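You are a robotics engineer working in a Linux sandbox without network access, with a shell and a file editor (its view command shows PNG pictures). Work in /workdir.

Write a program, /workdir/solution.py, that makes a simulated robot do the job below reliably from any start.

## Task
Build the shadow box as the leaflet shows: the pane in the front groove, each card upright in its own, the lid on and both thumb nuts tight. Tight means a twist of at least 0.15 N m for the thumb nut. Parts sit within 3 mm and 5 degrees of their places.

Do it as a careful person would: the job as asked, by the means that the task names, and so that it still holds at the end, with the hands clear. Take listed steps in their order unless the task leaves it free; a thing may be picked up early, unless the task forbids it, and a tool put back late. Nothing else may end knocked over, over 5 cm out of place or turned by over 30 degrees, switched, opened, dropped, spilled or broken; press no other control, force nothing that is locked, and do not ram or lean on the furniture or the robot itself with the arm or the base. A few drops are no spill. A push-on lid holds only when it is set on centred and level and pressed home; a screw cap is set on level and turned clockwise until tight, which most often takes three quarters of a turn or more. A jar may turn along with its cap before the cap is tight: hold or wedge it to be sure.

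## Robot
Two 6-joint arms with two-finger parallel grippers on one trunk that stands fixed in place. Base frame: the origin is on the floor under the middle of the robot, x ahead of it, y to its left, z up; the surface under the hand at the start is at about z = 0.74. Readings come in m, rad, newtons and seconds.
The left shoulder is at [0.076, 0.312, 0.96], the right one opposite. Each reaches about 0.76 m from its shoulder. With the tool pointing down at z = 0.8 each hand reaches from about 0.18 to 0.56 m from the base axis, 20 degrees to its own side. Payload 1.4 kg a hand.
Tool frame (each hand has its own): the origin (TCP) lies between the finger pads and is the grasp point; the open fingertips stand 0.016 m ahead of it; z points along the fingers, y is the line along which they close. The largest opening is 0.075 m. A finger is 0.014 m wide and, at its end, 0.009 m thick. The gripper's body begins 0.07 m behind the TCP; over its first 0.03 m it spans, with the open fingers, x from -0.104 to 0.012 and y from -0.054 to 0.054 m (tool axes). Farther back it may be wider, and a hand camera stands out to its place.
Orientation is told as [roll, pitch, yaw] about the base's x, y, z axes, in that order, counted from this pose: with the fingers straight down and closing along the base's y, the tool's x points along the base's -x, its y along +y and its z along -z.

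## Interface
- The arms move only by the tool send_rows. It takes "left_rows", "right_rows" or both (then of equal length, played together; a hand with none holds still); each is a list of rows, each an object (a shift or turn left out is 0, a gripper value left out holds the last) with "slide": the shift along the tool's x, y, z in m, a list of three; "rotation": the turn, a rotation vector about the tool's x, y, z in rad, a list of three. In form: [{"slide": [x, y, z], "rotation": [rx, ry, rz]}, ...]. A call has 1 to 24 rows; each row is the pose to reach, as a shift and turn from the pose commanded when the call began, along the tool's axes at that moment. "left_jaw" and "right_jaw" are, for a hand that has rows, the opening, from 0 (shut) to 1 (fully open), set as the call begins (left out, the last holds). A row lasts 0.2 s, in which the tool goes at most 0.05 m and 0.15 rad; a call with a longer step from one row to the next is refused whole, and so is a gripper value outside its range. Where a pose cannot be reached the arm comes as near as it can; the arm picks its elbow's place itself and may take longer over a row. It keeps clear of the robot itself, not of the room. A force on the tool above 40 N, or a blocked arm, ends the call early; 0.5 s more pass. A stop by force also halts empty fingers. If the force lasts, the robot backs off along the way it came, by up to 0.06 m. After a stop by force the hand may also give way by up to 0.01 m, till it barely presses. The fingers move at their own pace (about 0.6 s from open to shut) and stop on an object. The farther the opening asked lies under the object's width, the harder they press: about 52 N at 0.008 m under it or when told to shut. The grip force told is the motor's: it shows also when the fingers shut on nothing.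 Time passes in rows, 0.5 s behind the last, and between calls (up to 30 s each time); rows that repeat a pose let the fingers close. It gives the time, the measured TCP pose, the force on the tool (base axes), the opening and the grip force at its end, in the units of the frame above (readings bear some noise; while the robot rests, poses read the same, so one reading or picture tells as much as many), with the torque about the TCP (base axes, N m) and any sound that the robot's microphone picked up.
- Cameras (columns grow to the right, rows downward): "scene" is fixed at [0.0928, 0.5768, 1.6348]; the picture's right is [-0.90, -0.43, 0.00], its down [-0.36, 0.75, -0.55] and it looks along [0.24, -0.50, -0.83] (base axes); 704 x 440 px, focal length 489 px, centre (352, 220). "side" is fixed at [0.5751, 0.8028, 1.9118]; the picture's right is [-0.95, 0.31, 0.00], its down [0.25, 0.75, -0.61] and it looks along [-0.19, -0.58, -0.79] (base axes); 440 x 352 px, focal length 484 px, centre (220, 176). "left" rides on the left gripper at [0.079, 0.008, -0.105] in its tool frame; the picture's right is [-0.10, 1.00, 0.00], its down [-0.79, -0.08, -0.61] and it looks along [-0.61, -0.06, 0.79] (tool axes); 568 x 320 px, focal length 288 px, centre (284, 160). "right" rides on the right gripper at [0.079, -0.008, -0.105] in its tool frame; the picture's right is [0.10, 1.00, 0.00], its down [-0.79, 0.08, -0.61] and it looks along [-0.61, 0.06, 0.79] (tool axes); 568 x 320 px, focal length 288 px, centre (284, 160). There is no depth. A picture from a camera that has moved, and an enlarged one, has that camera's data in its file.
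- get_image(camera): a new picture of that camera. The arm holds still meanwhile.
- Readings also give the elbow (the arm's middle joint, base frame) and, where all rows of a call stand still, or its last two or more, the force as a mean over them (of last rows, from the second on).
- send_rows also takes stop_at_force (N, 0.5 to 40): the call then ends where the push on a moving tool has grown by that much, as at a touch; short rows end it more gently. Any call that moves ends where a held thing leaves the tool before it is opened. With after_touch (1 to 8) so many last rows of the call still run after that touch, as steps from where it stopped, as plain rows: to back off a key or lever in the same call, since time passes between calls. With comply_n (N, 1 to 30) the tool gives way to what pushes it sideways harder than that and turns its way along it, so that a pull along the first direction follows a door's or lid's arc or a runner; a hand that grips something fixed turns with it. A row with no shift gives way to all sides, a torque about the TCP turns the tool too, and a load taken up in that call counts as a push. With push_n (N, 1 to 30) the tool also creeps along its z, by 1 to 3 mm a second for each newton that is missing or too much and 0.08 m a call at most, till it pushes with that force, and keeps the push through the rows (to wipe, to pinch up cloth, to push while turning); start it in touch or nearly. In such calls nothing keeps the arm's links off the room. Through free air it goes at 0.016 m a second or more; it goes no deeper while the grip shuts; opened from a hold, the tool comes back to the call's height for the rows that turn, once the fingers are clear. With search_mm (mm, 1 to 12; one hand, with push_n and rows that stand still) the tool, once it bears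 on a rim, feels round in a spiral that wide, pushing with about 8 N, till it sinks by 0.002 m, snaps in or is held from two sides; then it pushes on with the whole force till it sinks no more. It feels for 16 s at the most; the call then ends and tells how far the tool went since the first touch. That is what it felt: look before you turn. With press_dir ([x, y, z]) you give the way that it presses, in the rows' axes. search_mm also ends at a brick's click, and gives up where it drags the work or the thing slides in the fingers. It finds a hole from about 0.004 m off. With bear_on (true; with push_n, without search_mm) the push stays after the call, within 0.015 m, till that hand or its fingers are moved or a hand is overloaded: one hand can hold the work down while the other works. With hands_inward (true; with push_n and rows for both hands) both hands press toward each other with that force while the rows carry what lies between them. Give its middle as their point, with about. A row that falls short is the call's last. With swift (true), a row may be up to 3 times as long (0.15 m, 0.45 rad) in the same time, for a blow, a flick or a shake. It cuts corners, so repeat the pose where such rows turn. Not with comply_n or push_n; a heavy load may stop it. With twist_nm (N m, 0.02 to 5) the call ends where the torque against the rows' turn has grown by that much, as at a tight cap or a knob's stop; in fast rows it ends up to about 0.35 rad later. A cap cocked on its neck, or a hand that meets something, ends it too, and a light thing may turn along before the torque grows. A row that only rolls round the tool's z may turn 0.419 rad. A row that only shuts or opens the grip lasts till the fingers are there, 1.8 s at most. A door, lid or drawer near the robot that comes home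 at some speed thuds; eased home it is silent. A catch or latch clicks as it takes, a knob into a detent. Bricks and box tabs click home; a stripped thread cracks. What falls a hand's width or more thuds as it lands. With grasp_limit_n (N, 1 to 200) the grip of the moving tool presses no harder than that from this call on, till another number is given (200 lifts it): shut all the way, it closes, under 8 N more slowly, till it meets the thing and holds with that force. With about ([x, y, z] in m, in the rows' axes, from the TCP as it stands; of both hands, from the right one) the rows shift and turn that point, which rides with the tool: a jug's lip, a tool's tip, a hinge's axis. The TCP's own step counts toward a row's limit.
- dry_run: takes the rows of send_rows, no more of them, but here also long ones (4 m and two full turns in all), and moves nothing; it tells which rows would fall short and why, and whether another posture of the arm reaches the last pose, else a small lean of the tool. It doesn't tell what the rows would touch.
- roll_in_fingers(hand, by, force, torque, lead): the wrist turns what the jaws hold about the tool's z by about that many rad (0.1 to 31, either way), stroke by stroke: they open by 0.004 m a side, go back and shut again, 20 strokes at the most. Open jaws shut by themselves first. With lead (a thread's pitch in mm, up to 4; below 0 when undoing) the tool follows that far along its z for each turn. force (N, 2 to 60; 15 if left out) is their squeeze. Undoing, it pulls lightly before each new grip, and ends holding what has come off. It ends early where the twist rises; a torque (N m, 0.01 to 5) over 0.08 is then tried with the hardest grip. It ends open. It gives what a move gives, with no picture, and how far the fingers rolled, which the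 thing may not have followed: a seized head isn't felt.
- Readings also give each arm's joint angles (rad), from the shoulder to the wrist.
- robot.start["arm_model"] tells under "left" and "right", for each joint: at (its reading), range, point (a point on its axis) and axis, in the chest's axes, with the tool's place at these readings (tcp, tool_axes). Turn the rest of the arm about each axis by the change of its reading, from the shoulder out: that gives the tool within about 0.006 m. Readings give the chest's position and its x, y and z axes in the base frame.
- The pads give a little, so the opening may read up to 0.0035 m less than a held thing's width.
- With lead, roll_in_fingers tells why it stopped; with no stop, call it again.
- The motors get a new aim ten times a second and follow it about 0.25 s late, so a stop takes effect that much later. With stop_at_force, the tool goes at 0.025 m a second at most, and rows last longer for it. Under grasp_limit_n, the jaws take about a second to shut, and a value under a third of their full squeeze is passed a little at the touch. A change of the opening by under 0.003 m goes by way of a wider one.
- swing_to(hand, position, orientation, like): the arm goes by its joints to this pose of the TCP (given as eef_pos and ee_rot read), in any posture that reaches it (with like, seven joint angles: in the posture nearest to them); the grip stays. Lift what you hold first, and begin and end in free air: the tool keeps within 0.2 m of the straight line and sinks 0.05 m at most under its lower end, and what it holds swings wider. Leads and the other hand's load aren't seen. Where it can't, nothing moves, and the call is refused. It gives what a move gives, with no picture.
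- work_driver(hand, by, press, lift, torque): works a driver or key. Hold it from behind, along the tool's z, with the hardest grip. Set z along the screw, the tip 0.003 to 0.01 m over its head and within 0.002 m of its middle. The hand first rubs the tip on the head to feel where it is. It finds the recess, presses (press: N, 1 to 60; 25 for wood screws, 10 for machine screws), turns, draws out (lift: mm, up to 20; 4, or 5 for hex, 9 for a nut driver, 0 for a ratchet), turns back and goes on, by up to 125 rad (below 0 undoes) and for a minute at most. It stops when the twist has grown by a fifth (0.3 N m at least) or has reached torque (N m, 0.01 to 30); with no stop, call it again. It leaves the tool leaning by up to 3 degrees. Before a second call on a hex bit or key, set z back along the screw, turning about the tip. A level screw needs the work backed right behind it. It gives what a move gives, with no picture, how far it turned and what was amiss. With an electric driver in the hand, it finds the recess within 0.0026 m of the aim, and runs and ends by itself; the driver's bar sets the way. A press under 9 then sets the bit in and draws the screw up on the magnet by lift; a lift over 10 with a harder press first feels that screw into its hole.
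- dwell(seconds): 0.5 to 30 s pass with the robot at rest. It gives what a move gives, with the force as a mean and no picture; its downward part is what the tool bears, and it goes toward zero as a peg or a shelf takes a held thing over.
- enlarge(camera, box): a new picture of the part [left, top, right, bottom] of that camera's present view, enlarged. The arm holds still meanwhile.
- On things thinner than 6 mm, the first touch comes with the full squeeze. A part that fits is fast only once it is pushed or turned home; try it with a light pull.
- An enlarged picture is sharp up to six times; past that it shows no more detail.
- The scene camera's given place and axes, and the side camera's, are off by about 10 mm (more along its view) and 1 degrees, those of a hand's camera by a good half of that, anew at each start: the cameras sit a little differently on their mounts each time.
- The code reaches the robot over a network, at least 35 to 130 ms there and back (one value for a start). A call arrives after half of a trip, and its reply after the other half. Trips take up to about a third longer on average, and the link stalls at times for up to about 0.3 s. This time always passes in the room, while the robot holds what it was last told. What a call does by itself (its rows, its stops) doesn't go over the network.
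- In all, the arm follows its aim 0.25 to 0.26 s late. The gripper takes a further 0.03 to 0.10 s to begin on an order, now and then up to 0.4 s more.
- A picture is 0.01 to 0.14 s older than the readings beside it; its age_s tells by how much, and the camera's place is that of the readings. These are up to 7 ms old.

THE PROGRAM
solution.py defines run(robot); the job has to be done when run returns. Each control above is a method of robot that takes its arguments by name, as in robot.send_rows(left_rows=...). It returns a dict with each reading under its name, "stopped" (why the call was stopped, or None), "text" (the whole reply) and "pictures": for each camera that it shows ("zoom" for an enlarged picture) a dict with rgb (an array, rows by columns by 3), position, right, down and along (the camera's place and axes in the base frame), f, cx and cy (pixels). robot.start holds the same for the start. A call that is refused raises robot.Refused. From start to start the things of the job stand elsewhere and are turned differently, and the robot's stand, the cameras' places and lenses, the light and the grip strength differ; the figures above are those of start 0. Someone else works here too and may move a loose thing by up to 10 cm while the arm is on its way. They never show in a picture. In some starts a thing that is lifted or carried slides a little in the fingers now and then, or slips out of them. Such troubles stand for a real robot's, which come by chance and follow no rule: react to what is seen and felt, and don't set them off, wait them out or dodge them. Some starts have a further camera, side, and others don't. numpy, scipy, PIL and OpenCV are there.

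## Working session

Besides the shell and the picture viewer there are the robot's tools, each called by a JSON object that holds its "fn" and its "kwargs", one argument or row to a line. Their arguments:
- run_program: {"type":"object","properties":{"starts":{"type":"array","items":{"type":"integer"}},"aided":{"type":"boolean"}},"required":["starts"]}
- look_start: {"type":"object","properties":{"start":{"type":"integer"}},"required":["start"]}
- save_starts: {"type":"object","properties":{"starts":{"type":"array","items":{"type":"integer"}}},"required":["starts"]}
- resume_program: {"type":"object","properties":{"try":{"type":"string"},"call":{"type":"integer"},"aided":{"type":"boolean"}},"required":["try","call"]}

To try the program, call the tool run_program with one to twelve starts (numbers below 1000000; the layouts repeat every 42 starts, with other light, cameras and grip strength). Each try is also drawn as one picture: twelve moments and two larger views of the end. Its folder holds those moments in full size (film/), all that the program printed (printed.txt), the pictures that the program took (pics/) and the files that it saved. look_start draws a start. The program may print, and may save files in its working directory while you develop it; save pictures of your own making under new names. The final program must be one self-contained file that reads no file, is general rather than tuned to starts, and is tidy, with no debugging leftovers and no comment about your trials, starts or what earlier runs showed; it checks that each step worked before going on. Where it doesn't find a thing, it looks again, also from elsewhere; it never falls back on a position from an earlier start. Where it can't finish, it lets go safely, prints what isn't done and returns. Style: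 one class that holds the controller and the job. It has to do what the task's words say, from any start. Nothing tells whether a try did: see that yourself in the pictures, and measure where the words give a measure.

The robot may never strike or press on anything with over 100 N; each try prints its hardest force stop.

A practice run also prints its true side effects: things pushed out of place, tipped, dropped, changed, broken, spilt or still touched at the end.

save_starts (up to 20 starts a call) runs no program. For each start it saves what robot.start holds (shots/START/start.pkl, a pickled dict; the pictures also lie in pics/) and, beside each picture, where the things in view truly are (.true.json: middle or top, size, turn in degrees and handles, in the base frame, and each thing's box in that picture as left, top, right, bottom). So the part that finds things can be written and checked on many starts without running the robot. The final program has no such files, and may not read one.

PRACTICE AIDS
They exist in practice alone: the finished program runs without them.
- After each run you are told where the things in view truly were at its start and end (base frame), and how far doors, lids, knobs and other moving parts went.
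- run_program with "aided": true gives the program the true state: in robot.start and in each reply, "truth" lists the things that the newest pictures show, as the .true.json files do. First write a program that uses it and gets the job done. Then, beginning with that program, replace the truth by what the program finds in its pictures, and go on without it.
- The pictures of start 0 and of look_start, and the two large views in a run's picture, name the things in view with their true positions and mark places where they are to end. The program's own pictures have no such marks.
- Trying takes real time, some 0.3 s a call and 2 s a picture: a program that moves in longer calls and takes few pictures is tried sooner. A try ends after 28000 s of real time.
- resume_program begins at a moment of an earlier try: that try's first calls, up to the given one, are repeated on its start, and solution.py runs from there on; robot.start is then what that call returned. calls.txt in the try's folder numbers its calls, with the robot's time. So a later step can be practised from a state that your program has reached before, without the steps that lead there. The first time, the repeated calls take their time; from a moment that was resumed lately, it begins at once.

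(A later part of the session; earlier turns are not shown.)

```bash
cd /workdir && ls -la . src tmp && cat mk.sh && wc -l src/* && cat src/a_head.py src/b_arm.py src/c_shapes.py
```

```text
.:
total 92
drwxr-xr-x  8 agent agent  4096 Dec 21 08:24 .
drwxr-xr-x 22 root  root   4096 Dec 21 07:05 ..
-rwxr-xr-x  1 agent agent   140 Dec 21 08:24 mk.sh
drwxr-xr-x  2 agent agent  4096 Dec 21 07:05 pics
drwxr-xr-x 15 agent agent  4096 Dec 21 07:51 runs
drwxr-xr-x 22 agent agent  4096 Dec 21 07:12 shots
-rw-r--r--  1 agent agent 54026 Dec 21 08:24 solution.py
drwxr-xr-x  2 agent agent  4096 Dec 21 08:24 src
drwxr-xr-x  3 agent agent  4096 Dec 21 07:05 start0
drwxr-xr-x  2 agent agent  4096 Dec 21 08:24 tmp

src:
total 72
drwxr-xr-x 2 agent agent  4096 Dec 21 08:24 .
drwxr-xr-x 8 agent agent  4096 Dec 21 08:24 ..
-rw-r--r-- 1 agent agent  2482 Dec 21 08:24 a_head.py
-rw-r--r-- 1 agent agent  2159 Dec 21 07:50 b_arm.py
-rw-r--r-- 1 agent agent  4532 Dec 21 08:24 c_shapes.py
-rw-r--r-- 1 agent agent  5131 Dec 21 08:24 d_parts.py
-rw-r--r-- 1 agent agent 10575 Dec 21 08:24 e_vision.py
-rw-r--r-- 1 agent agent  2785 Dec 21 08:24 f_space.py
-rw-r--r-- 1 agent agent  8115 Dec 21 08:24 g_motion.py
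-rw-r--r-- 1 agent agent 13455 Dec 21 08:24 h_sight.py

tmp:
total 30648
drwxr-xr-x 2 agent agent    4096 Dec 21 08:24 .
drwxr-xr-x 8 agent agent    4096 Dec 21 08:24 ..
-rw-r--r-- 1 agent agent 2791483 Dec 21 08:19 a.png
-rw-r--r-- 1 agent agent 1438585 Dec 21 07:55 b.png
-rw-r--r-- 1 agent agent    2517 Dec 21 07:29 ba.py
-rw-r--r-- 1 agent agent    5285 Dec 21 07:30 base.py
-rw-r--r-- 1 agent agent 1509975 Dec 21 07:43 box0.png
-rw-r--r-- 1 agent agent 1437938 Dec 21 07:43 box1.png
-rw-r--r-- 1 agent agent 1619924 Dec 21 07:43 box2.png
-rw-r--r-- 1 agent agent 1286786 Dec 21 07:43 box3.png
-rw-r--r-- 1 agent agent  415138 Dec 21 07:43 box4.png
-rw-r--r-- 1 agent agent  229128 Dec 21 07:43 box5.png
-rw-r--r-- 1 agent agent    4764 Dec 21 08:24 debug.py
-rw-r--r-- 1 agent agent     997 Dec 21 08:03 dev.py
-rw-r--r-- 1 agent agent    6307 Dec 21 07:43 dims.py
-rw-r--r-- 1 agent agent    6796 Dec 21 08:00 fing.pkl
-rw-r--r-- 1 agent agent    3878 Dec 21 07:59 fing.py
-rw-r--r-- 1 agent agent 1422628 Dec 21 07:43 hol0.png
-rw-r--r-- 1 agent agent 1496108 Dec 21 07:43 hol1.png
-rw-r--r-- 1 agent agent 1549190 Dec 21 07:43 hol2.png
-rw-r--r-- 1 agent agent  121567 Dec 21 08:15 kin.pkl
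-rw-r--r-- 1 agent agent    1622 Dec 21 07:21 kin.py
-rw-r--r-- 1 agent agent     670 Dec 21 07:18 kin0.py
-rw-r--r-- 1 agent agent 2794713 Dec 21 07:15 leaf.png
-rw-r--r-- 1 agent agent 1418170 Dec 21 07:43 lid0.png
-rw-r--r-- 1 agent agent 1299509 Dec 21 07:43 lid1.png
-rw-r--r-- 1 agent agent 1476027 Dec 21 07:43 lid2.png
-rw-r--r-- 1 agent agent 1432552 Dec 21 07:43 lid3.png
-rw-r--r-- 1 agent agent 3687192 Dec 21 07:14 m0.png
-rw-r--r-- 1 agent agent 3790137 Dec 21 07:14 m1.png
-rw-r--r-- 1 agent agent      28 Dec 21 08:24 main.py
-rw-r--r-- 1 agent agent    1414 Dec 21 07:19 reach.py
-rw-r--r-- 1 agent agent     729 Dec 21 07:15 rect.py
-rw-r--r-- 1 agent agent     684 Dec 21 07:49 sheet.py
-rw-r--r-- 1 agent agent     697 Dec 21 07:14 sum.py
-rw-r--r-- 1 agent agent     697 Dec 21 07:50 t1.py
-rw-r--r-- 1 agent agent     977 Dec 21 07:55 t2.py
-rw-r--r-- 1 agent agent    1715 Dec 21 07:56 t3.py
-rw-r--r-- 1 agent agent    1109 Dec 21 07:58 t4.py
-rw-r--r-- 1 agent agent    1343 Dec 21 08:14 t5.py
-rw-r--r-- 1 agent agent    1374 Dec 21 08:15 t6.py
-rw-r--r-- 1 agent agent     749 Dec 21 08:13 t7.py
-rw-r--r-- 1 agent agent    1388 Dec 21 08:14 t8.py
-rw-r--r-- 1 agent agent    1232 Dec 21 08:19 t9.py
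#!/bin/bash
# mk.sh [main-file]: development build
cat src/*.py tmp/debug.py ${1:-tmp/main.py} > solution.py && python -c "import solution"
   90 src/a_head.py
   44 src/b_arm.py
   96 src/c_shapes.py
  103 src/d_parts.py
  188 src/e_vision.py
   62 src/f_space.py
  163 src/g_motion.py
  233 src/h_sight.py
  979 total
"""Builds the shadow box: eight sheets from back to front, the lid, two thumb nuts.

Things are found by fitting the edges of their known shapes to the pictures: roughly in
the fixed camera, then closely in the hand cameras, relative to the fingers.
"""
import itertools
from types import SimpleNamespace

import cv2
import numpy as np
from scipy.optimize import least_squares, linear_sum_assignment
from scipy.sparse.csgraph import dijkstra
from scipy.spatial import ConvexHull
from scipy.spatial.transform import Rotation

MM = 0.001
DEG = np.pi / 180
TABLE = 0.74


# ---------------------------------------------------------------- poses (4 x 4 matrices)

def shift(x=0.0, y=0.0, z=0.0):
    offset = np.stack(np.broadcast_arrays(x, y, z), -1)
    pose = np.tile(np.eye(4), offset.shape[:-1] + (1, 1))
    pose[..., :3, 3] = offset
    return pose


def turn(x=0.0, y=0.0, z=0.0):
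    vector = np.stack(np.broadcast_arrays(x, y, z), -1)
    pose = np.tile(np.eye(4), vector.shape[:-1] + (1, 1))
    pose[..., :3, :3] = Rotation.from_rotvec(vector.reshape(-1, 3)).as_matrix().reshape(vector.shape + (3,))
    return pose


def inverse(pose):
    back = pose.copy()
    back[..., :3, :3] = np.swapaxes(pose[..., :3, :3], -1, -2)
    back[..., :3, 3:] = -back[..., :3, :3] @ pose[..., :3, 3:]
    return back


def apply(pose, points):
    moved = np.asarray(points) @ np.swapaxes(pose[..., :3, :3], -1, -2)
    return moved + (pose[..., None, :3, 3] if pose.ndim > 2 else pose[:3, 3])


def step_pose(step):
    return shift(*step[:3]) @ turn(*step[3:])


def step_between(a, b):
    """Shift and rotation vector that lead from pose a to pose b, in a's axes."""
    rel = inverse(a) @ b
    return np.r_[rel[:3, 3], Rotation.from_matrix(rel[:3, :3]).as_rotvec()]


def along(a, b, shares):
    """Poses on the straight way from a to b."""
    step = np.multiply.outer(step_between(a, b), shares)
    return a @ shift(*step[:3]) @ turn(*step[3:])


def gap(a, b):
    step = step_between(a, b)
    return np.linalg.norm(step[:3]), np.linalg.norm(step[3:])


def standing(x, y, yaw, z=TABLE):
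    return shift(x, y, z) @ turn(z=yaw)


def yaw_of(pose):
    return np.arctan2(pose[..., 1, 0], pose[..., 0, 0])


def wrap(angle, period=2 * np.pi):
    return (angle + period / 2) % period - period / 2


def grid(*axes):
    return np.stack(np.meshgrid(*axes, indexing='ij'), -1).reshape(-1, len(axes))


SAME = np.eye(4)
DOWN = turn(y=np.pi)
FACINGS = turn(z=np.array([0, np.pi]))




# ---------------------------------------------------------------- the arms

SIDE = {'left': -1, 'right': 1}
OTHER = {'left': 'right', 'right': 'left'}
JOINT_LOW = np.array([-2.583, -1.536, 0.035, -1.536, 0.035, -2.059])
JOINT_HIGH = np.array([3.019, 2.059, 3.054, 1.536, 3.107, 2.059])
UPPER_ARM, FOREARM, WRIST_LINK = 0.264, np.hypot(0.06, 0.245), 0.074
FOREARM_BEND = np.arctan2(0.06, 0.245)
WRIST_TO_TCP = shift(0.044, 0, 0.1663)


def shoulder(hand):
    return shift(0.06, -0.3 * SIDE[hand], 0.96)


def link_poses(hand, joints):
    """Poses of the forearm (at the elbow), the wrist link and the tool."""
    q, side = np.moveaxis(np.asarray(joints), -1, 0), SIDE[hand]
    elbow = shoulder(hand) @ turn(z=side * q[0]) @ shift(0.02) @ turn(y=q[1]) @ shift(z=UPPER_ARM) @ turn(y=q[2])
    wrist = elbow @ shift(-0.06, 0, 0.245) @ turn(y=q[3])
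    tool = wrist @ shift(z=WRIST_LINK) @ turn(x=side * (q[4] - np.pi / 2)) @ turn(z=side * q[5]) @ WRIST_TO_TCP
    return elbow, wrist, tool


def joints_for(hand, tool):
    """Joint angles for tool poses, and the room left to the nearest limit (rad; 0.1 m of reach counts 1)."""
    side = SIDE[hand]
    wrist = inverse(shoulder(hand)) @ tool @ inverse(WRIST_TO_TCP)
    bearing = np.arctan2(wrist[..., 1, 3], wrist[..., 0, 3])
    wrist = turn(z=-bearing) @ wrist
    pitch = np.arctan2(wrist[..., 0, 2], wrist[..., 2, 2]) % (2 * np.pi)
    swing = np.arcsin(np.clip(-wrist[..., 1, 2], -1, 1))
    roll = yaw_of(turn(x=-swing) @ turn(y=-pitch) @ wrist)
    out = wrist[..., 0, 3] - 0.02 - WRIST_LINK * np.sin(pitch)
    up = wrist[..., 2, 3] - WRIST_LINK * np.cos(pitch)
    span = np.hypot(out, up)
    bend = np.arccos(np.clip((span ** 2 - UPPER_ARM ** 2 - FOREARM ** 2) / (2 * UPPER_ARM * FOREARM), -1, 1))
    lift = np.arctan2(out, up) - np.arctan2(FOREARM * np.sin(bend), UPPER_ARM + FOREARM * np.cos(bend))
    bend = bend + FOREARM_BEND
    joints = np.stack([side * bearing, lift, bend, pitch - lift - bend, np.pi / 2 + side * swing, side * roll], -1)
    room = np.minimum(joints - JOINT_LOW, JOINT_HIGH - joints).min(-1)
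    return joints, np.minimum(room, 10 * (UPPER_ARM + FOREARM - span))
# ---------------------------------------------------------------- shapes (sizes in mm)

def block(xs, ys, zs):
    return grid(xs, ys, zs).astype(float)


def ring(radius, z, x=0.0, sides=24):
    angle = np.arange(sides) * 2 * np.pi / sides
    return np.c_[x + radius * np.cos(angle), radius * np.sin(angle), np.full(sides, z)]


def mirrored(solids):
    return solids + [np.asarray(solid) * [-1, 1, 1] for solid in solids]


def facets(corners):
    """Planes and edges (two ends, two face normals) of a convex solid."""
    hull = ConvexHull(corners)
    planes, face = np.unique(hull.equations.round(6) + 0.0, axis=0, return_inverse=True)
    face = face.ravel()
    edges = [(*hull.points[np.delete(hull.simplices[i], k)], planes[face[i], :3], planes[face[j], :3])
             for i, others in enumerate(hull.neighbors) for k, j in enumerate(others)
             if face[i] < face[j]]
    return planes, edges


def hole_rim(x, z, radius):
    rim = ring(radius, z, x, 12)
    return [(a, b, np.array([0.0, 0.0, 1.0]), ([x, 0, z] - (a + b) / 2) / radius)
            for a, b in zip(rim, np.roll(rim, 1, 0))]


def spread_out(points, count):
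    """So many of the points, each as far as can be from those before."""
    chosen, distance = [0], np.full(len(points), np.inf)
    while len(chosen) < count:
        distance = np.minimum(distance, np.linalg.norm(points - points[chosen[-1]], axis=1))
        chosen.append(distance.argmax())
    return points[chosen]


def balls_in(low, high):
    """Centres and radii of balls that fill a block."""
    radius = (high - low).min() / 2
    counts = 1 + np.ceil((high - low - 2.01 * radius) / max(1.4 * radius, 20 * MM)).astype(int)
    centres = grid(*[np.linspace(a + radius, b - radius, n) for a, b, n in zip(low, high, counts)])
    return np.c_[centres, np.full(len(centres), radius)]


def make_shape(solids, colour=None, rims=(), outside=(), spacing=4.0):
    """Convex solids, points along those edges that stand free, and points in and around them."""
    parts = [facets(solid) for solid in solids]
    shape = SimpleNamespace(colour=colour, opaque=colour is not None, solids=[solid * MM for solid in solids],
                            planes=[planes * [1, 1, 1, MM] for planes, _ in parts],
                            outside=np.reshape(outside, (-1, 3)) * MM)
    shape.low, shape.high = np.vstack(shape.solids).min(0), np.vstack(shape.solids).max(0)
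    shape.bounds = [(s.min(0), s.max(0)) for s in shape.solids] if len(solids) < 6 else [(shape.low, shape.high)]
    shape.balls = np.vstack([balls_in(*bounds) for bounds in shape.bounds])
    cloud = np.random.default_rng(0).uniform(shape.low, shape.high, (3000, 3))
    shape.inside = spread_out(cloud[depth_in(shape, cloud) > 0], 48)
    rows = []
    for is_rim, edges in ((0, [e for _, edges in parts for e in edges]), (1, rims)):
        for a, b, first, second in edges:
            length = np.linalg.norm(b - a)
            count = max(1, round(length / spacing))
            rows += [np.r_[(a + (b - a) * (k + 0.5) / count) * MM, (b - a) / length, first, second, is_rim]
                     for k in range(count)]
    rows = np.array(rows)
    points, first, second = rows[:, :3], rows[:, 6:9], rows[:, 9:12]
    inward = -(first + second) / np.linalg.norm(first + second, axis=1)[:, None]
    touching = sum(depth_in(shape, points + 0.2 * MM * (normal + 0.5 * inward)) > 0 for normal in (first, second))
    rows = rows[(touching == 0) | (rows[:, 12] == 1)]
    shape.points, shape.along, shape.first, shape.second = np.split(rows[:, :12], 4, axis=1)
    shape.sharp = (shape.first * shape.second).sum(1) < 0.75
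    return shape


def depth_in(shape, points):
    """How far inside the shape the points lie (below zero: outside)."""
    return np.max([-(points @ planes[:, :3].T + planes[:, 3]).max(-1) for planes in shape.planes], axis=0)


def hidden_by(shape, pose, eye, points):
    """Whether the shape lies between the eye and each point."""
    local = inverse(pose)
    eye, lines = apply(local, eye), (points - eye) @ local[:3, :3].T
    hidden = np.zeros(len(points), bool)
    for planes in shape.planes if shape.opaque else ():
        room = -(planes[:, :3] @ eye + planes[:, 3]) - 0.03 * MM
        rate = lines @ planes[:, :3].T
        with np.errstate(divide='ignore', invalid='ignore'):
            at = room / rate
        enter = np.where(rate < 0, at, 0).max(1)
        leave = np.where(rate >= 0, at, 1).min(1)
        hidden |= enter < np.minimum(leave, 1)
    return hidden
```

```bash
cd /workdir && cat src/d_parts.py src/e_vision.py
```

```text
# ---------------------------------------------------------------- the parts and the hand

# A colour: hue and its leeway (degrees), least and most saturation, least and most brightness.
WOOD = (-54, 14, 0.21, 1.1, 0, 300)
PALE_WOOD = (-58, 17, 0.13, 0.65, 35, 300)
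BRASS = (-77, 11, 0.45, 1.3, 35, 300)
BLACK = (0, 200, -1, 0.2, -20, 120)
WHITE = (0, 200, -1, 0.1, 120, 300)
MAT = (136, 16, 0.11, 0.25, 60, 300)

# From the back groove to the front one: colour (none: clear), and the height of the part below its window.
SHEETS = {
    'backing': ((-82, 11, 0.45, 1.4, 25, 300), 100),
    'sky': ((119, 15, 0.27, 1.0, -20, 150), 100),
    'mountain': ((67, 22, 0.22, 1.0, 10, 300), 60),
    'hill': ((179, 15, 0.25, 1.2, 10, 300), 44),
    'village': ((-4, 18, 0.4, 2.5, 0, 300), 22),
    'fir': ((-154, 16, 0.14, 1.2, -20, 200), 18),
    'snow': ((0, 200, -1, 0.09, 100, 300), 16),
    'pane': (None, 100),
}
BOX_TOP, BOX_FLOOR, STUD_X, STUD_TOP = 117.0, 16.0, 80.0, 134.0
LID_THICK, LID_TOP, NUT_HIGH, SHEET_HIGH, HOLDER_BASE = 6.0, 26.0, 14.0, 100.0, 6.0
GROOVES = 42.0 - 12.0 * np.arange(8)
SLOTS = (-72.0, -24.0, 24.0, 72.0)
NUTS = ('first nut', 'second nut')


def box_shape():
    half = [np.vstack([block((71, 89), (-56, 56), (BOX_FLOOR, BOX_TOP - 5)), block((73.5, 89), (-56, 56), (BOX_TOP,))])]
    for near, far in zip(np.r_[GROOVES + 2, -56], np.r_[50.3, GROOVES - 2]):
        half.append(np.vstack([block((64.7, 71), (near, far), (BOX_FLOOR, BOX_TOP - 5)),
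                               block((64.7, 73.5), (near + 2.55, far - 2.55), (BOX_TOP,))]))
    return make_shape(mirrored(half) + [block((-89, 89), (-56, 56), (0, BOX_FLOOR)),
                                        block((-73.5, 73.5), (50.3, 56), (BOX_FLOOR, BOX_TOP)),
                                        block((-64.7, 64.7), (-56, -50.2), (BOX_FLOOR, 22.4))], WOOD)


def studs_shape():
    stud = np.vstack([ring(3, BOX_TOP, STUD_X, 12), ring(3, STUD_TOP - 1, STUD_X, 12), ring(2, STUD_TOP, STUD_X, 12)])
    return make_shape(mirrored([stud]), BRASS, spacing=3.0)


def lid_shape():
    bars = mirrored([block((66, 89), (-56, 56), (0, LID_THICK))])
    bars += [block((-66, 66), (48.2 * side, 56 * side), (0, LID_THICK)) for side in (-1, 1)]
    around = np.vstack([grid((-100, 100), (-30, 0, 30), (0,)), grid((-60, -20, 20, 60), (-68, 68), (0,)),
                        grid((-50, -35, 35, 50), (-30, -10, 10, 30), (3,))])
    return make_shape(bars + [block((-8, 8), (-46.7, 46.7), (LID_THICK, LID_TOP))], WOOD,
                      hole_rim(STUD_X, LID_THICK, 4) + hole_rim(-STUD_X, LID_THICK, 4), around)


def holder_shape():
    rails = [block((-45, 45), (y + 2 * side, y + 8 * side), (HOLDER_BASE, 28)) for y in SLOTS for side in (-1, 1)]
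    return make_shape([block((-45, 45), (-90, 90), (0, HOLDER_BASE))] + rails, PALE_WOOD)


def nut_shape():
    return make_shape([np.vstack([ring(13, 0), ring(13, NUT_HIGH)])], BRASS, outside=ring(26, 7, sides=40))


def sheet_shape(colour, foot):
    thick = (-1.5, 1.5)
    if foot == SHEET_HIGH:
        return make_shape([block((-70, 70), thick, (0, SHEET_HIGH))], colour, spacing=3.0)
    bars = mirrored([block((60, 70), thick, (0, SHEET_HIGH))])
    return make_shape(bars + [block((-60, 60), thick, z) for z in ((0, foot), (90, SHEET_HIGH))], colour, spacing=3.0)


def leaflet_shape():
    mat = np.vstack([grid(np.linspace(-190, 190, 10), (-15, -35), (0,)), grid((-235, 235), (-15, 0), (0,))])
    return make_shape([np.vstack([block((-210, 210), (0, 3), (0,)), block((-210, 210), (96, 99), (265,))])],
                      WHITE, outside=mat, spacing=10.0)


def finger_shape(side):
    cuts = [block(x, (0, side * thick), (z,)) for z, x, thick in (
        (15, (-5.9, 6.2), 2.6), (-14.1, (-27.1, 8.3), 6.2), (-30, (-36.6, 9), 12), (-50, (-50.6, 9.9), 19.4),
        (-57, (-69, 10.3), 21.5), (-70, (-100, 11), 21.5))]
    return make_shape([np.vstack(pair) for pair in zip(cuts, cuts[1:])], BLACK, spacing=2.0)


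SHAPES = {name: sheet_shape(*look) for name, look in SHEETS.items()}
SHAPES.update(box=box_shape(), studs=studs_shape(), lid=lid_shape(), holder=holder_shape(), nut=nut_shape(),
              leaflet=leaflet_shape(), card=sheet_shape([look[0] for look in list(SHEETS.values())[:6]], 20))
FINGERS = {side: finger_shape(side) for side in (-1, 1)}
# Blocks round the rest of the arm, each with the link that carries it (forearm, wrist, tool).
ARM = [(link, make_shape([block(*sides)], BLACK, spacing=100.0)) for link, sides in (
    (0, ((-90, 20), (-42, 42), (-40, 250))), (1, ((-100, 45), (-42, 42), (-45, 110))),
    (2, ((-104, 12), (-58, 58), (-100, -67))), (2, ((-82, -6), (-38, 38), (-166, -100))),
    (2, ((0, 105), (-22, 22), (-136, -92))))]
FINGER_BALLS = {side: np.c_[spread_out(shape.points, 20), np.full(20, 3 * MM)] for side, shape in FINGERS.items()}


def fingers(opening):
    return [(shape, shift(y=side * opening / 2)) for side, shape in FINGERS.items()]


def arm_parts(hand, joints, opening):
    links = link_poses(hand, joints)
    return [(shape, links[link]) for link, shape in ARM] + [(shape, links[2] @ at) for shape, at in fingers(opening)]


# ---------------------------------------------------------------- pictures

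def chroma(rgb):
    logs = np.log(np.asarray(rgb, np.float32) + 12)
    return logs[..., 0] - logs[..., 1], logs[..., 2] - logs[..., 1]


def white_balance(picture):
    """Channel gains that make the robot's dark parts grey."""
    rgb = cv2.blur(np.asarray(picture['rgb'], np.float32), (5, 5)).reshape(-1, 3)
    dark = rgb[(rgb.mean(1) > 25) & (rgb.mean(1) < 75) & (np.hypot(*chroma(rgb)) < 0.25)]
    return np.float32(np.median(dark[:, 1:2] / dark, axis=0)) if len(dark) > 100 else np.ones(3, np.float32)


def likeness(colour, rgb):
    """From 0 to 1: how well pixels suit a colour. An overexposed pixel may be further off in hue."""
    if colour is None:
        return np.ones(rgb.shape[:-1], np.float32)
    if isinstance(colour, list):
        return np.max([likeness(one, rgb) for one in colour], axis=0)
    hue, leeway, palest, deepest, darkest, brightest = colour
    red, blue = chroma(rgb)
    off = abs(wrap(np.degrees(np.arctan2(blue, red)) - hue, 360))
    depth, level, glare = np.hypot(red, blue), rgb.mean(-1), np.clip(rgb.max(-1) - 220, 0, 25)
    room = [(leeway + glare - off) / 6, (depth - palest * (1 - glare / 80)) / 0.05, (deepest - depth) / 0.05,
            (level - darkest) / 20, (brightest - level) / 20]
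    return np.clip(np.min(room, axis=0) + 0.5, 0, 1)


def camera_pose(picture):
    pose = shift(*picture['position'])
    pose[:3, :3] = Rotation.from_matrix(np.array([picture['right'], picture['down'], picture['along']]).T).as_matrix()
    return pose


def make_view(picture, pose, gains):
    """A picture with its lens, its camera's pose, and the things that may block its sight."""
    image = cv2.GaussianBlur(np.asarray(picture['rgb'], np.float32) * gains, (0, 0), 0.7)
    return SimpleNamespace(image=image, pose=pose, f=picture['f'], blockers=[], size=np.array(image.shape[1::-1]),
                           layers={}, centre=np.array([picture['cx'], picture['cy']]) - 0.5)


def project(view, points):
    local = apply(inverse(view.pose), points)
    return local[..., :2] / np.maximum(local[..., 2:], 0.005) * view.f + view.centre


def rays(view, pixels):
    return np.c_[(pixels - view.centre) / view.f, np.ones(len(pixels))] @ view.pose[:3, :3].T


def in_frame(view, pixels, border=2):
    return ((pixels > border) & (pixels < view.size - 1 - border)).all(-1)


def sample(image, pixels):
    pixels = np.float32(pixels)
    return cv2.remap(image, pixels[..., 0], pixels[..., 1], cv2.INTER_LINEAR, borderMode=cv2.BORDER_REPLICATE)


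def covered(view, things):
    """One where the opaque ones of these (shape, pose) lie in the picture, zero elsewhere."""
    mask = np.zeros(view.image.shape[:2], np.float32)
    for shape, pose in things:
        for solid in shape.solids if shape.opaque else ():
            if (apply(inverse(view.pose) @ pose, solid)[:, 2] > 0.005).all():
                cv2.fillConvexPoly(mask, cv2.convexHull(np.int32(project(view, apply(pose, solid)).round())), 1)
    return mask


def colour_score(views, parts, poses, probes=48):
    """From 0 to 1 for each pose: how well the parts' colours fill their outlines and stay within them."""
    total, known, weight = np.zeros(len(poses)), np.zeros(len(poses)), 0
    for view in views:
        sight = 1 - covered(view, view.blockers)
        blur = 3 * MM * view.f / np.linalg.norm(poses[:, :3, 3].mean(0) - view.pose[:3, 3])
        for shape, offset in (part for part in parts if part[0].opaque):
            if id(shape.colour) not in view.layers:
                view.layers[id(shape.colour)] = cv2.GaussianBlur(likeness(shape.colour, view.image), (0, 0), blur)
            layers = np.pad(np.dstack([view.layers[id(shape.colour)] * sight, sight]), ((1, 1), (1, 1), (0, 0)))
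            inside, outside = shape.inside[:probes], shape.outside[::48 // probes]
            points = apply(offset, np.vstack([inside, outside]))
            weight += len(points)
            for batch in (slice(first, first + 20000) for first in range(0, len(poses), 20000)):
                local = np.float32((inverse(view.pose) @ poses[batch])[:, :3]) @ np.float32(np.c_[points, np.ones(len(points))].T)
                pixels = local[:, :2] * (view.f / np.maximum(local[:, 2:], 0.005)) + (view.centre[:, None] + 1)
                alike, seen = np.moveaxis(sample(layers, pixels.swapaxes(1, 2)), -1, 0)
                total[batch] += alike[:, :len(inside)].sum(1) + (seen - alike)[:, len(inside):].sum(1)
                known[batch] += seen.sum(1)
    return total / (known + 0.15 * weight + 1e-9)


def likely_poses(views, parts, poses, count):
    """The poses with the best colour scores; no two alike."""
    if len(poses) > 4000:
        poses = poses[np.argsort(-colour_score(views, parts, poses, 8))[:max(4000, len(poses) // 25)]]
    score, best = colour_score(views, parts, poses), []
    while len(best) < count and score.max() > 0:
        best.append(poses[score.argmax()])
        near = np.linalg.norm(poses[:, :3, 3] - best[-1][:3, 3], axis=1) < 20 * MM
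        score[near & (poses[:, :3, 0] @ best[-1][:3, 0] > 0.94)] = -1
    return best


def visible_edges(view, shape, pose, blockers, rough=False, limit=600):
    """The shape's edge points that the view shows (rough: on its silhouette), with their outward normals."""
    eye = view.pose[:3, 3]
    sight = apply(inverse(pose), eye) - shape.points
    faces = [(normals * sight).sum(1) > 0 for normals in (shape.first, shape.second)]
    outline = faces[0] != faces[1]
    index = np.flatnonzero(outline | (faces[0] & shape.sharp))
    index = index[in_frame(view, project(view, apply(pose, shape.points[index])))]
    points = shape.points[index]
    pixels = project(view, apply(pose, points))
    tangent = project(view, apply(pose, points + MM * shape.along[index])) - pixels
    normal = tangent[:, ::-1] * [1, -1] / np.maximum(np.linalg.norm(tangent, axis=1), 1e-9)[:, None]
    outward = project(view, apply(pose, points + MM * (shape.first + shape.second)[index])) - pixels
    normal *= np.where((outward * normal).sum(1) < 0, -1, 1)[:, None]
    column, row = np.clip(pixels + 2.5 * normal, 0, view.size - 1).round().astype(int).T
    border = outline[index] & (covered(view, [(shape, pose)])[row, column] == 0)
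    keep = np.flatnonzero(border | (not rough))
    for other, where in blockers:
        keep = keep[~hidden_by(other, where, eye, apply(pose, points[keep]))]
    if len(keep) > limit:
        keep = keep[np.linspace(0, len(keep) - 1, limit).astype(int)]
    return SimpleNamespace(points=points[keep], pixels=pixels[keep], normal=normal[keep], border=border[keep],
                           outline=outline[index][keep], length=np.linalg.norm(tangent[keep], axis=1))


def edge_candidates(view, shape, edges, reach):
    """For each edge point, offsets along its normal and how clear an edge of the shape lies there."""
    offsets = np.arange(-reach - 2.5, reach + 2.6, 0.5)
    line = edges.pixels[:, None] + offsets[None, :, None] * edges.normal[:, None]
    tangent = (edges.normal[:, ::-1] * [1, -1])[:, None]
    colours = sum(sample(view.image, line + k * tangent) for k in (-2, -1, 0, 1, 2)) / 5
    level = np.sqrt(colours[:, 1:-1].mean(-1) + 20) / 11
    slope = np.linalg.norm(colours[:, 2:] - colours[:, :-2], axis=-1) / level
    before, peak, after = slope[:, 3:-5], slope[:, 4:-4], slope[:, 5:-3]
    offsets = offsets[5:-5] + 0.25 * np.clip((before - after) / np.minimum(before + after - 2 * peak, -1e-6), -1, 1)
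    alike = likeness(shape.colour, colours)
    inner, outer = np.maximum(alike[:, :-10], alike[:, 2:-8]), alike[:, 10:]
    suits = np.where(edges.outline[:, None], inner, np.minimum(inner, outer))
    if shape.colour is not None:
        suits = np.where(edges.border[:, None], inner * (1 - 0.75 * np.minimum(outer, alike[:, 8:-2])), suits)
    clear = np.clip((peak - 1.5) / 5, 0, 1) * (peak > before) * (peak >= after) * suits
    return offsets, clear * (1 + 0.25 * np.log1p(peak / 10))


def fit(views, parts, pose, sigma, reaches=(6, 4, 3, 2), prior=None):
    """Moves the pose of a rigid group of (shape, offset) till its edges lie on those in the views.

    sigma: how far it may stray from the prior, along and about its own axes. reaches: how far
    edges are sought in each round, in pixels. Gives the pose, the share of the visible edge
    points that are matched, their number, and the pose's spread.
    """
    prior = pose if prior is None else prior
    stiffness = np.diag(1 / np.square(sigma))
    for reach in reaches:
        sets, placed = [], [(shape, pose @ offset) for shape, offset in parts]
        for view, (shape, offset) in itertools.product(views, parts):
            edges = visible_edges(view, shape, pose @ offset, view.blockers + placed, reach > 3)
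            if len(edges.points) > 3:
                edges.points = apply(offset, edges.points)
                sets.append((view, edges, *edge_candidates(view, shape, edges, reach)))
        if not sets:
            return SimpleNamespace(pose=pose, share=0.0, count=0, spread=np.asarray(sigma))
        for width in (0.7 * reach, 0.45 * reach, 0.3 * reach):
            normal_matrix, pull, matched = stiffness.copy(), stiffness @ step_between(pose, prior), []
            for view, edges, offsets, clear in sets:
                local = apply(inverse(view.pose) @ pose, edges.points)
                moved = ((project(view, apply(pose, edges.points)) - edges.pixels) * edges.normal).sum(1)
                miss = offsets - moved[:, None]
                merit = clear / (1 + np.square(miss / width)) ** 2
                best = merit.argmax(1)[:, None]
                weight, error = (np.take_along_axis(a, best, 1)[:, 0] for a in (merit, miss))
                slope = np.c_[edges.normal, -(edges.normal * local[:, :2]).sum(1) / local[:, 2]] * view.f / local[:, 2:]
                slope = slope @ view.pose[:3, :3].T @ pose[:3, :3]
                rows = np.c_[slope, np.cross(edges.points, slope)]
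                weight = weight / (2.0 * width) ** 2
                normal_matrix += rows.T @ (rows * weight[:, None])
                pull += rows.T @ (error * weight)
                matched.append((np.minimum(clear, 1) * np.exp(-0.5 * np.square(miss / 0.8))).max(1))
            pose = pose @ step_pose(np.linalg.solve(normal_matrix, pull))
    matched = np.concatenate(matched)
    return SimpleNamespace(pose=pose, share=matched.mean(), count=matched.sum(),
                           spread=np.sqrt(np.diag(np.linalg.inv(normal_matrix))))
```

```bash
cd /workdir && cat src/f_space.py src/g_motion.py
```

```text
# ---------------------------------------------------------------- free space

def slab(xs, ys, zs):
    return SAME, *np.array([xs, ys, zs]).T


def blocks_of(things):
    return [(pose, low, high) for shape, pose in things for low, high in shape.bounds]


def moved_balls(pose, balls):
    centres = apply(pose, balls[:, :3])
    return np.concatenate([centres, np.broadcast_to(balls[:, 3:], centres.shape[:-1] + (1,))], -1)


def clearance(balls, blocks):
    """For each set of balls, the least distance to the blocks (below zero: inside one); 0.1 m at most."""
    least, balls = np.full(balls.shape[:-2], 0.1), np.float32(balls)
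    for pose, low, high in blocks:
        local = (balls[..., :3] - np.float32(apply(pose, (low + high) / 2))) @ np.float32(pose[:3, :3])
        x, y, z = np.moveaxis(abs(local) - np.float32(high - low) / 2, -1, 0)
        outside = np.sqrt(np.maximum(x, 0) ** 2 + np.maximum(y, 0) ** 2 + np.maximum(z, 0) ** 2)
        least = np.minimum(least, (outside + np.minimum(np.maximum(np.maximum(x, y), z), 0) - balls[..., 3]).min(-1))
    return least


def arm_balls(hand, joints, opening, load=()):
    links = link_poses(hand, joints)
    sets = [(links[link], shape.balls) for link, shape in ARM]
    sets += [(links[2] @ shift(y=side * opening / 2), balls) for side, balls in FINGER_BALLS.items()]
    sets += [(links[2] @ offset, shape.balls) for shape, offset in load]
    return np.concatenate([moved_balls(*pair) for pair in sets], -2)


JOINT_LEVERS = np.array([0.45, 0.5, 0.4, 0.27, 0.2, 0.14])
DETOURS = grid((0,), (0, -0.12, -0.26, -0.5), (-0.2, 0, 0.25), (-0.25, 0, 0.2), (0,), (0,))


def joint_line(start, goal, step):
    return np.linspace(start, goal, 2 + int(np.linalg.norm((goal - start) * JOINT_LEVERS) / step))


def find_route(start, goal, space, wanted=0.03):
    """Corners of a short way through joint space that keeps its distance; space gives that distance."""
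    vias = np.vstack([end + DETOURS for end in (start, goal, (start + goal) / 2)])
    vias = vias[((vias > JOINT_LOW + 0.05) & (vias < JOINT_HIGH - 0.05)).all(1)]
    nodes = np.vstack([start, goal, vias[space(vias) > 0.4 * wanted]])
    cost = np.linalg.norm((nodes[:, None] - nodes) * JOINT_LEVERS, axis=-1) + 0.03
    tried = set()
    while True:
        before, corners = dijkstra(cost, indices=0, return_predecessors=True)[1], [1]
        while corners[0]:
            corners.insert(0, before[corners[0]])
        fresh = [leg for leg in zip(corners, corners[1:]) if leg not in tried]
        if not fresh:
            return nodes[corners]
        for leg in fresh:
            room = space(joint_line(*nodes[list(leg)], 0.012))
            cost[leg] += 0.03 * np.sum(np.maximum(1 - room / wanted, 0) ** 2 + 30 * (room < 0))
            tried.add(leg)


# ---------------------------------------------------------------- the controller and the job

WIDEST = 0.075
FINGERTIP = 16 * MM
UPRIGHT = np.array([30 * MM, 30 * MM, 2 * MM, 0.6 * DEG, 0.6 * DEG, 10 * DEG])
ANY_WAY = np.array([20 * MM] * 3 + [5 * DEG] * 3)


class Stuck(Exception):
    """A step that cannot be done."""


class ShadowBoxBuilder:
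    def __init__(self, robot):
        self.robot = robot
        self.now = robot.start
        self.offsets = {hand: np.zeros(6) for hand in SIDE}
        self.aim = {hand: self.joints(hand) for hand in SIDE}
        self.gains = {name: white_balance(picture) for name, picture in robot.start['pictures'].items()}
        self.mount = {hand: inverse(self.tool(hand)) @ camera_pose(robot.start['pictures'][hand]) for hand in SIDE}
        self.things = {}
        self.room = [slab((-1, 2), (-2, 2), (0, TABLE)), slab((-0.2, 0.135), (-0.43, 0.43), (0, 0.895)),
                     slab((-0.2, 0.0), (-0.06, 0.06), (0, 2))]
        self.unseen = [slab((0, 2), (-2, 2), (0, 0.89)), slab((0.61, 2), (-2, 2), (0, 1.03)),
                       slab((-1, 2), (-2, -0.44), (0, 2))]

    # ------------------------------------------------------------ where things are

    def put(self, name, pose, on=None, shape=None):
        """Notes a thing's pose, and the thing or hand that it rides on."""
        shape = shape or (self.things[name].shape if name in self.things else SHAPES[name])
        self.things[name] = SimpleNamespace(shape=shape, on=on, offset=inverse(self.pose(on)) @ pose)

    def pose(self, name):
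        if name is None:
            return SAME
        if name in SIDE:
            return self.tool(name)
        return self.pose(self.things[name].on) @ self.things[name].offset

    def family(self, name):
        """A thing and all that rides on it."""
        riders = [rider for other, thing in self.things.items() if thing.on == name for rider in self.family(other)]
        return riders if name in SIDE else [name] + riders

    def parts(self, name):
        back = inverse(self.pose(name))
        return [(self.things[part].shape, back @ self.pose(part)) for part in self.family(name)]

    def placed(self, without=()):
        return [(thing.shape, self.pose(name)) for name, thing in self.things.items() if name not in without]

    def obstacles(self, without=()):
        """Blocks round the room and the things, but for those named."""
        blocks = self.room + self.unseen + blocks_of(self.placed([*without, 'leaflet']))
        if 'leaflet' in self.things:
            board = self.pose('leaflet') @ turn(x=-20 * DEG)
            blocks.append((board, np.array([-0.22, -0.01, 0]), np.array([0.22, 0.2, 0.29])))
        return blocks

    # ------------------------------------------------------------ moving

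    def joints(self, hand):
        return np.delete(self.now[hand + '_joint angles'], 2) + self.offsets[hand]

    def tool(self, hand):
        return link_poses(hand, self.joints(hand))[2]

    def opening(self, hand):
        return max(self.now[hand + '_grip_width'], 0.0)

    def arm(self, hand):
        return arm_parts(hand, self.joints(hand), self.opening(hand))

    def reach(self, hand, tools):
        """Joint angles for tool poses, and the room that the motors have left there."""
        joints, room = joints_for(hand, tools)
        motors = joints - self.offsets[hand]
        return joints, np.minimum(room + 0.05, np.minimum(motors - JOINT_LOW, JOINT_HIGH - motors).min(-1))

    def space(self, hand, opening=None, without=(), also=()):
        """A function that tells the clearance of this arm and its load at given joint angles."""
        blocks = self.obstacles([*without, *self.family(hand)]) + list(also)
        blocks += [(pose, low - 0.015, high + 0.015) for pose, low, high in blocks_of(self.arm(OTHER[hand]))]
        opening, load = self.opening(hand) if opening is None else opening, self.parts(hand)
        return lambda joints: clearance(arm_balls(hand, joints, opening, load), blocks)

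    def resume(self, hand, reply):
        """Takes up the readings after a call that leaves the arm commanded to where it is."""
        self.now = reply
        self.aim[hand] = self.joints(hand) - self.offsets[hand]

    def play(self, hand, path, opening=None, **options):
        """Commands the arm along joint angles, one row for each. False if it was stopped."""
        motors = np.clip(np.asarray(path) - self.offsets[hand], JOINT_LOW + 0.004, JOINT_HIGH - 0.004)
        if opening is not None:
            options[hand + '_jaw'] = float(np.clip(opening / WIDEST, 0, 1))
        for first in range(0, len(motors), 24):
            origin = link_poses(hand, self.aim[hand])[2]
            steps = [step_between(origin, pose) for pose in link_poses(hand, motors[first:first + 24])[2]]
            options[hand + '_rows'] = [{'slide': s[:3].tolist(), 'rotation': s[3:].tolist()} for s in steps]
            self.now = self.robot.send_rows(**options)
            if self.now['stopped'] or 'out of reach' in self.now['text']:
                self.resume(hand, self.now)
                return False
            self.aim[hand] = motors[first:first + 24][-1]
        return True

    def paced(self, hand, path, step):
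        """Rows along a dense path in joint space, from the present aim on, each no longer than the step."""
        path = np.vstack([joint_line(self.aim[hand] + self.offsets[hand], path[0], 0.004), path])
        tools = link_poses(hand, path)[2]
        moves = inverse(tools[:-1]) @ tools[1:]
        lengths = np.maximum(np.linalg.norm(moves[:, :3, 3], axis=1) / step,
                             Rotation.from_matrix(moves[:, :3, :3]).magnitude() / min(0.125, 5 * step))
        way = np.r_[0, np.cumsum(lengths + 1e-9)]
        marks = np.linspace(0, way[-1], 1 + int(np.ceil(way[-1])))[1:]
        return np.array([np.interp(marks, way, column) for column in path.T]).T

    def slide(self, hand, goal, step=0.015, **options):
        """Moves the tool straight to the goal; the aim keeps the lead that it has over the arm."""
        lead = self.aim[hand] + self.offsets[hand] - self.joints(hand)
        path = joints_for(hand, along(self.tool(hand), goal, np.linspace(0, 1, 30)))[0]
        return self.play(hand, self.paced(hand, path + lead, step), **options)

    def settle(self, hand, goal, within=MM):
        """Corrects the aim till the soft arm rests at the goal."""
        for _ in range(6):
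            distance, angle = gap(self.tool(hand), goal)
            if distance < within and angle < 7 * within:
                break
            if not self.slide(hand, goal):
                return False
        return True

    def travel(self, hand, goal, opening=None, step=0.035):
        """Takes the arm through free space to the tool pose."""
        joints, room = self.reach(hand, goal)
        if room < -0.05:
            raise Stuck(f'the {hand} arm cannot reach where it has to go')
        for _ in range(3):
            corners = find_route(self.joints(hand), joints, self.space(hand, max(opening or 0, self.opening(hand))))
            path = np.vstack([joint_line(a, b, 0.004) for a, b in zip(corners, corners[1:])])
            if self.play(hand, self.paced(hand, path, step), opening) or self.now['stopped'] is None:
                return
            if 'left the tool' in self.now['stopped']:
                return
            self.rise(hand, 0.03)
        raise Stuck(f'the {hand} arm is blocked on its way')

    def rise(self, hand, height, **options):
        """Lifts the tool straight up, as far toward that height as it reaches."""
        goals = shift(z=np.linspace(0, height, 25)) @ self.tool(hand)
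        room = self.reach(hand, goals)[1]
        return self.slide(hand, goals[np.flatnonzero(room >= min(0.02, room[0]))[-1]], **options)

    def set_jaws(self, hand, opening, **options):
        self.play(hand, [self.aim[hand] + self.offsets[hand]] * 3, opening, **options)

    def rest(self, hand):
        self.travel(hand, shift(0.25, -0.29 * SIDE[hand], 1.0) @ DOWN, None if self.family(hand) else WIDEST)
```

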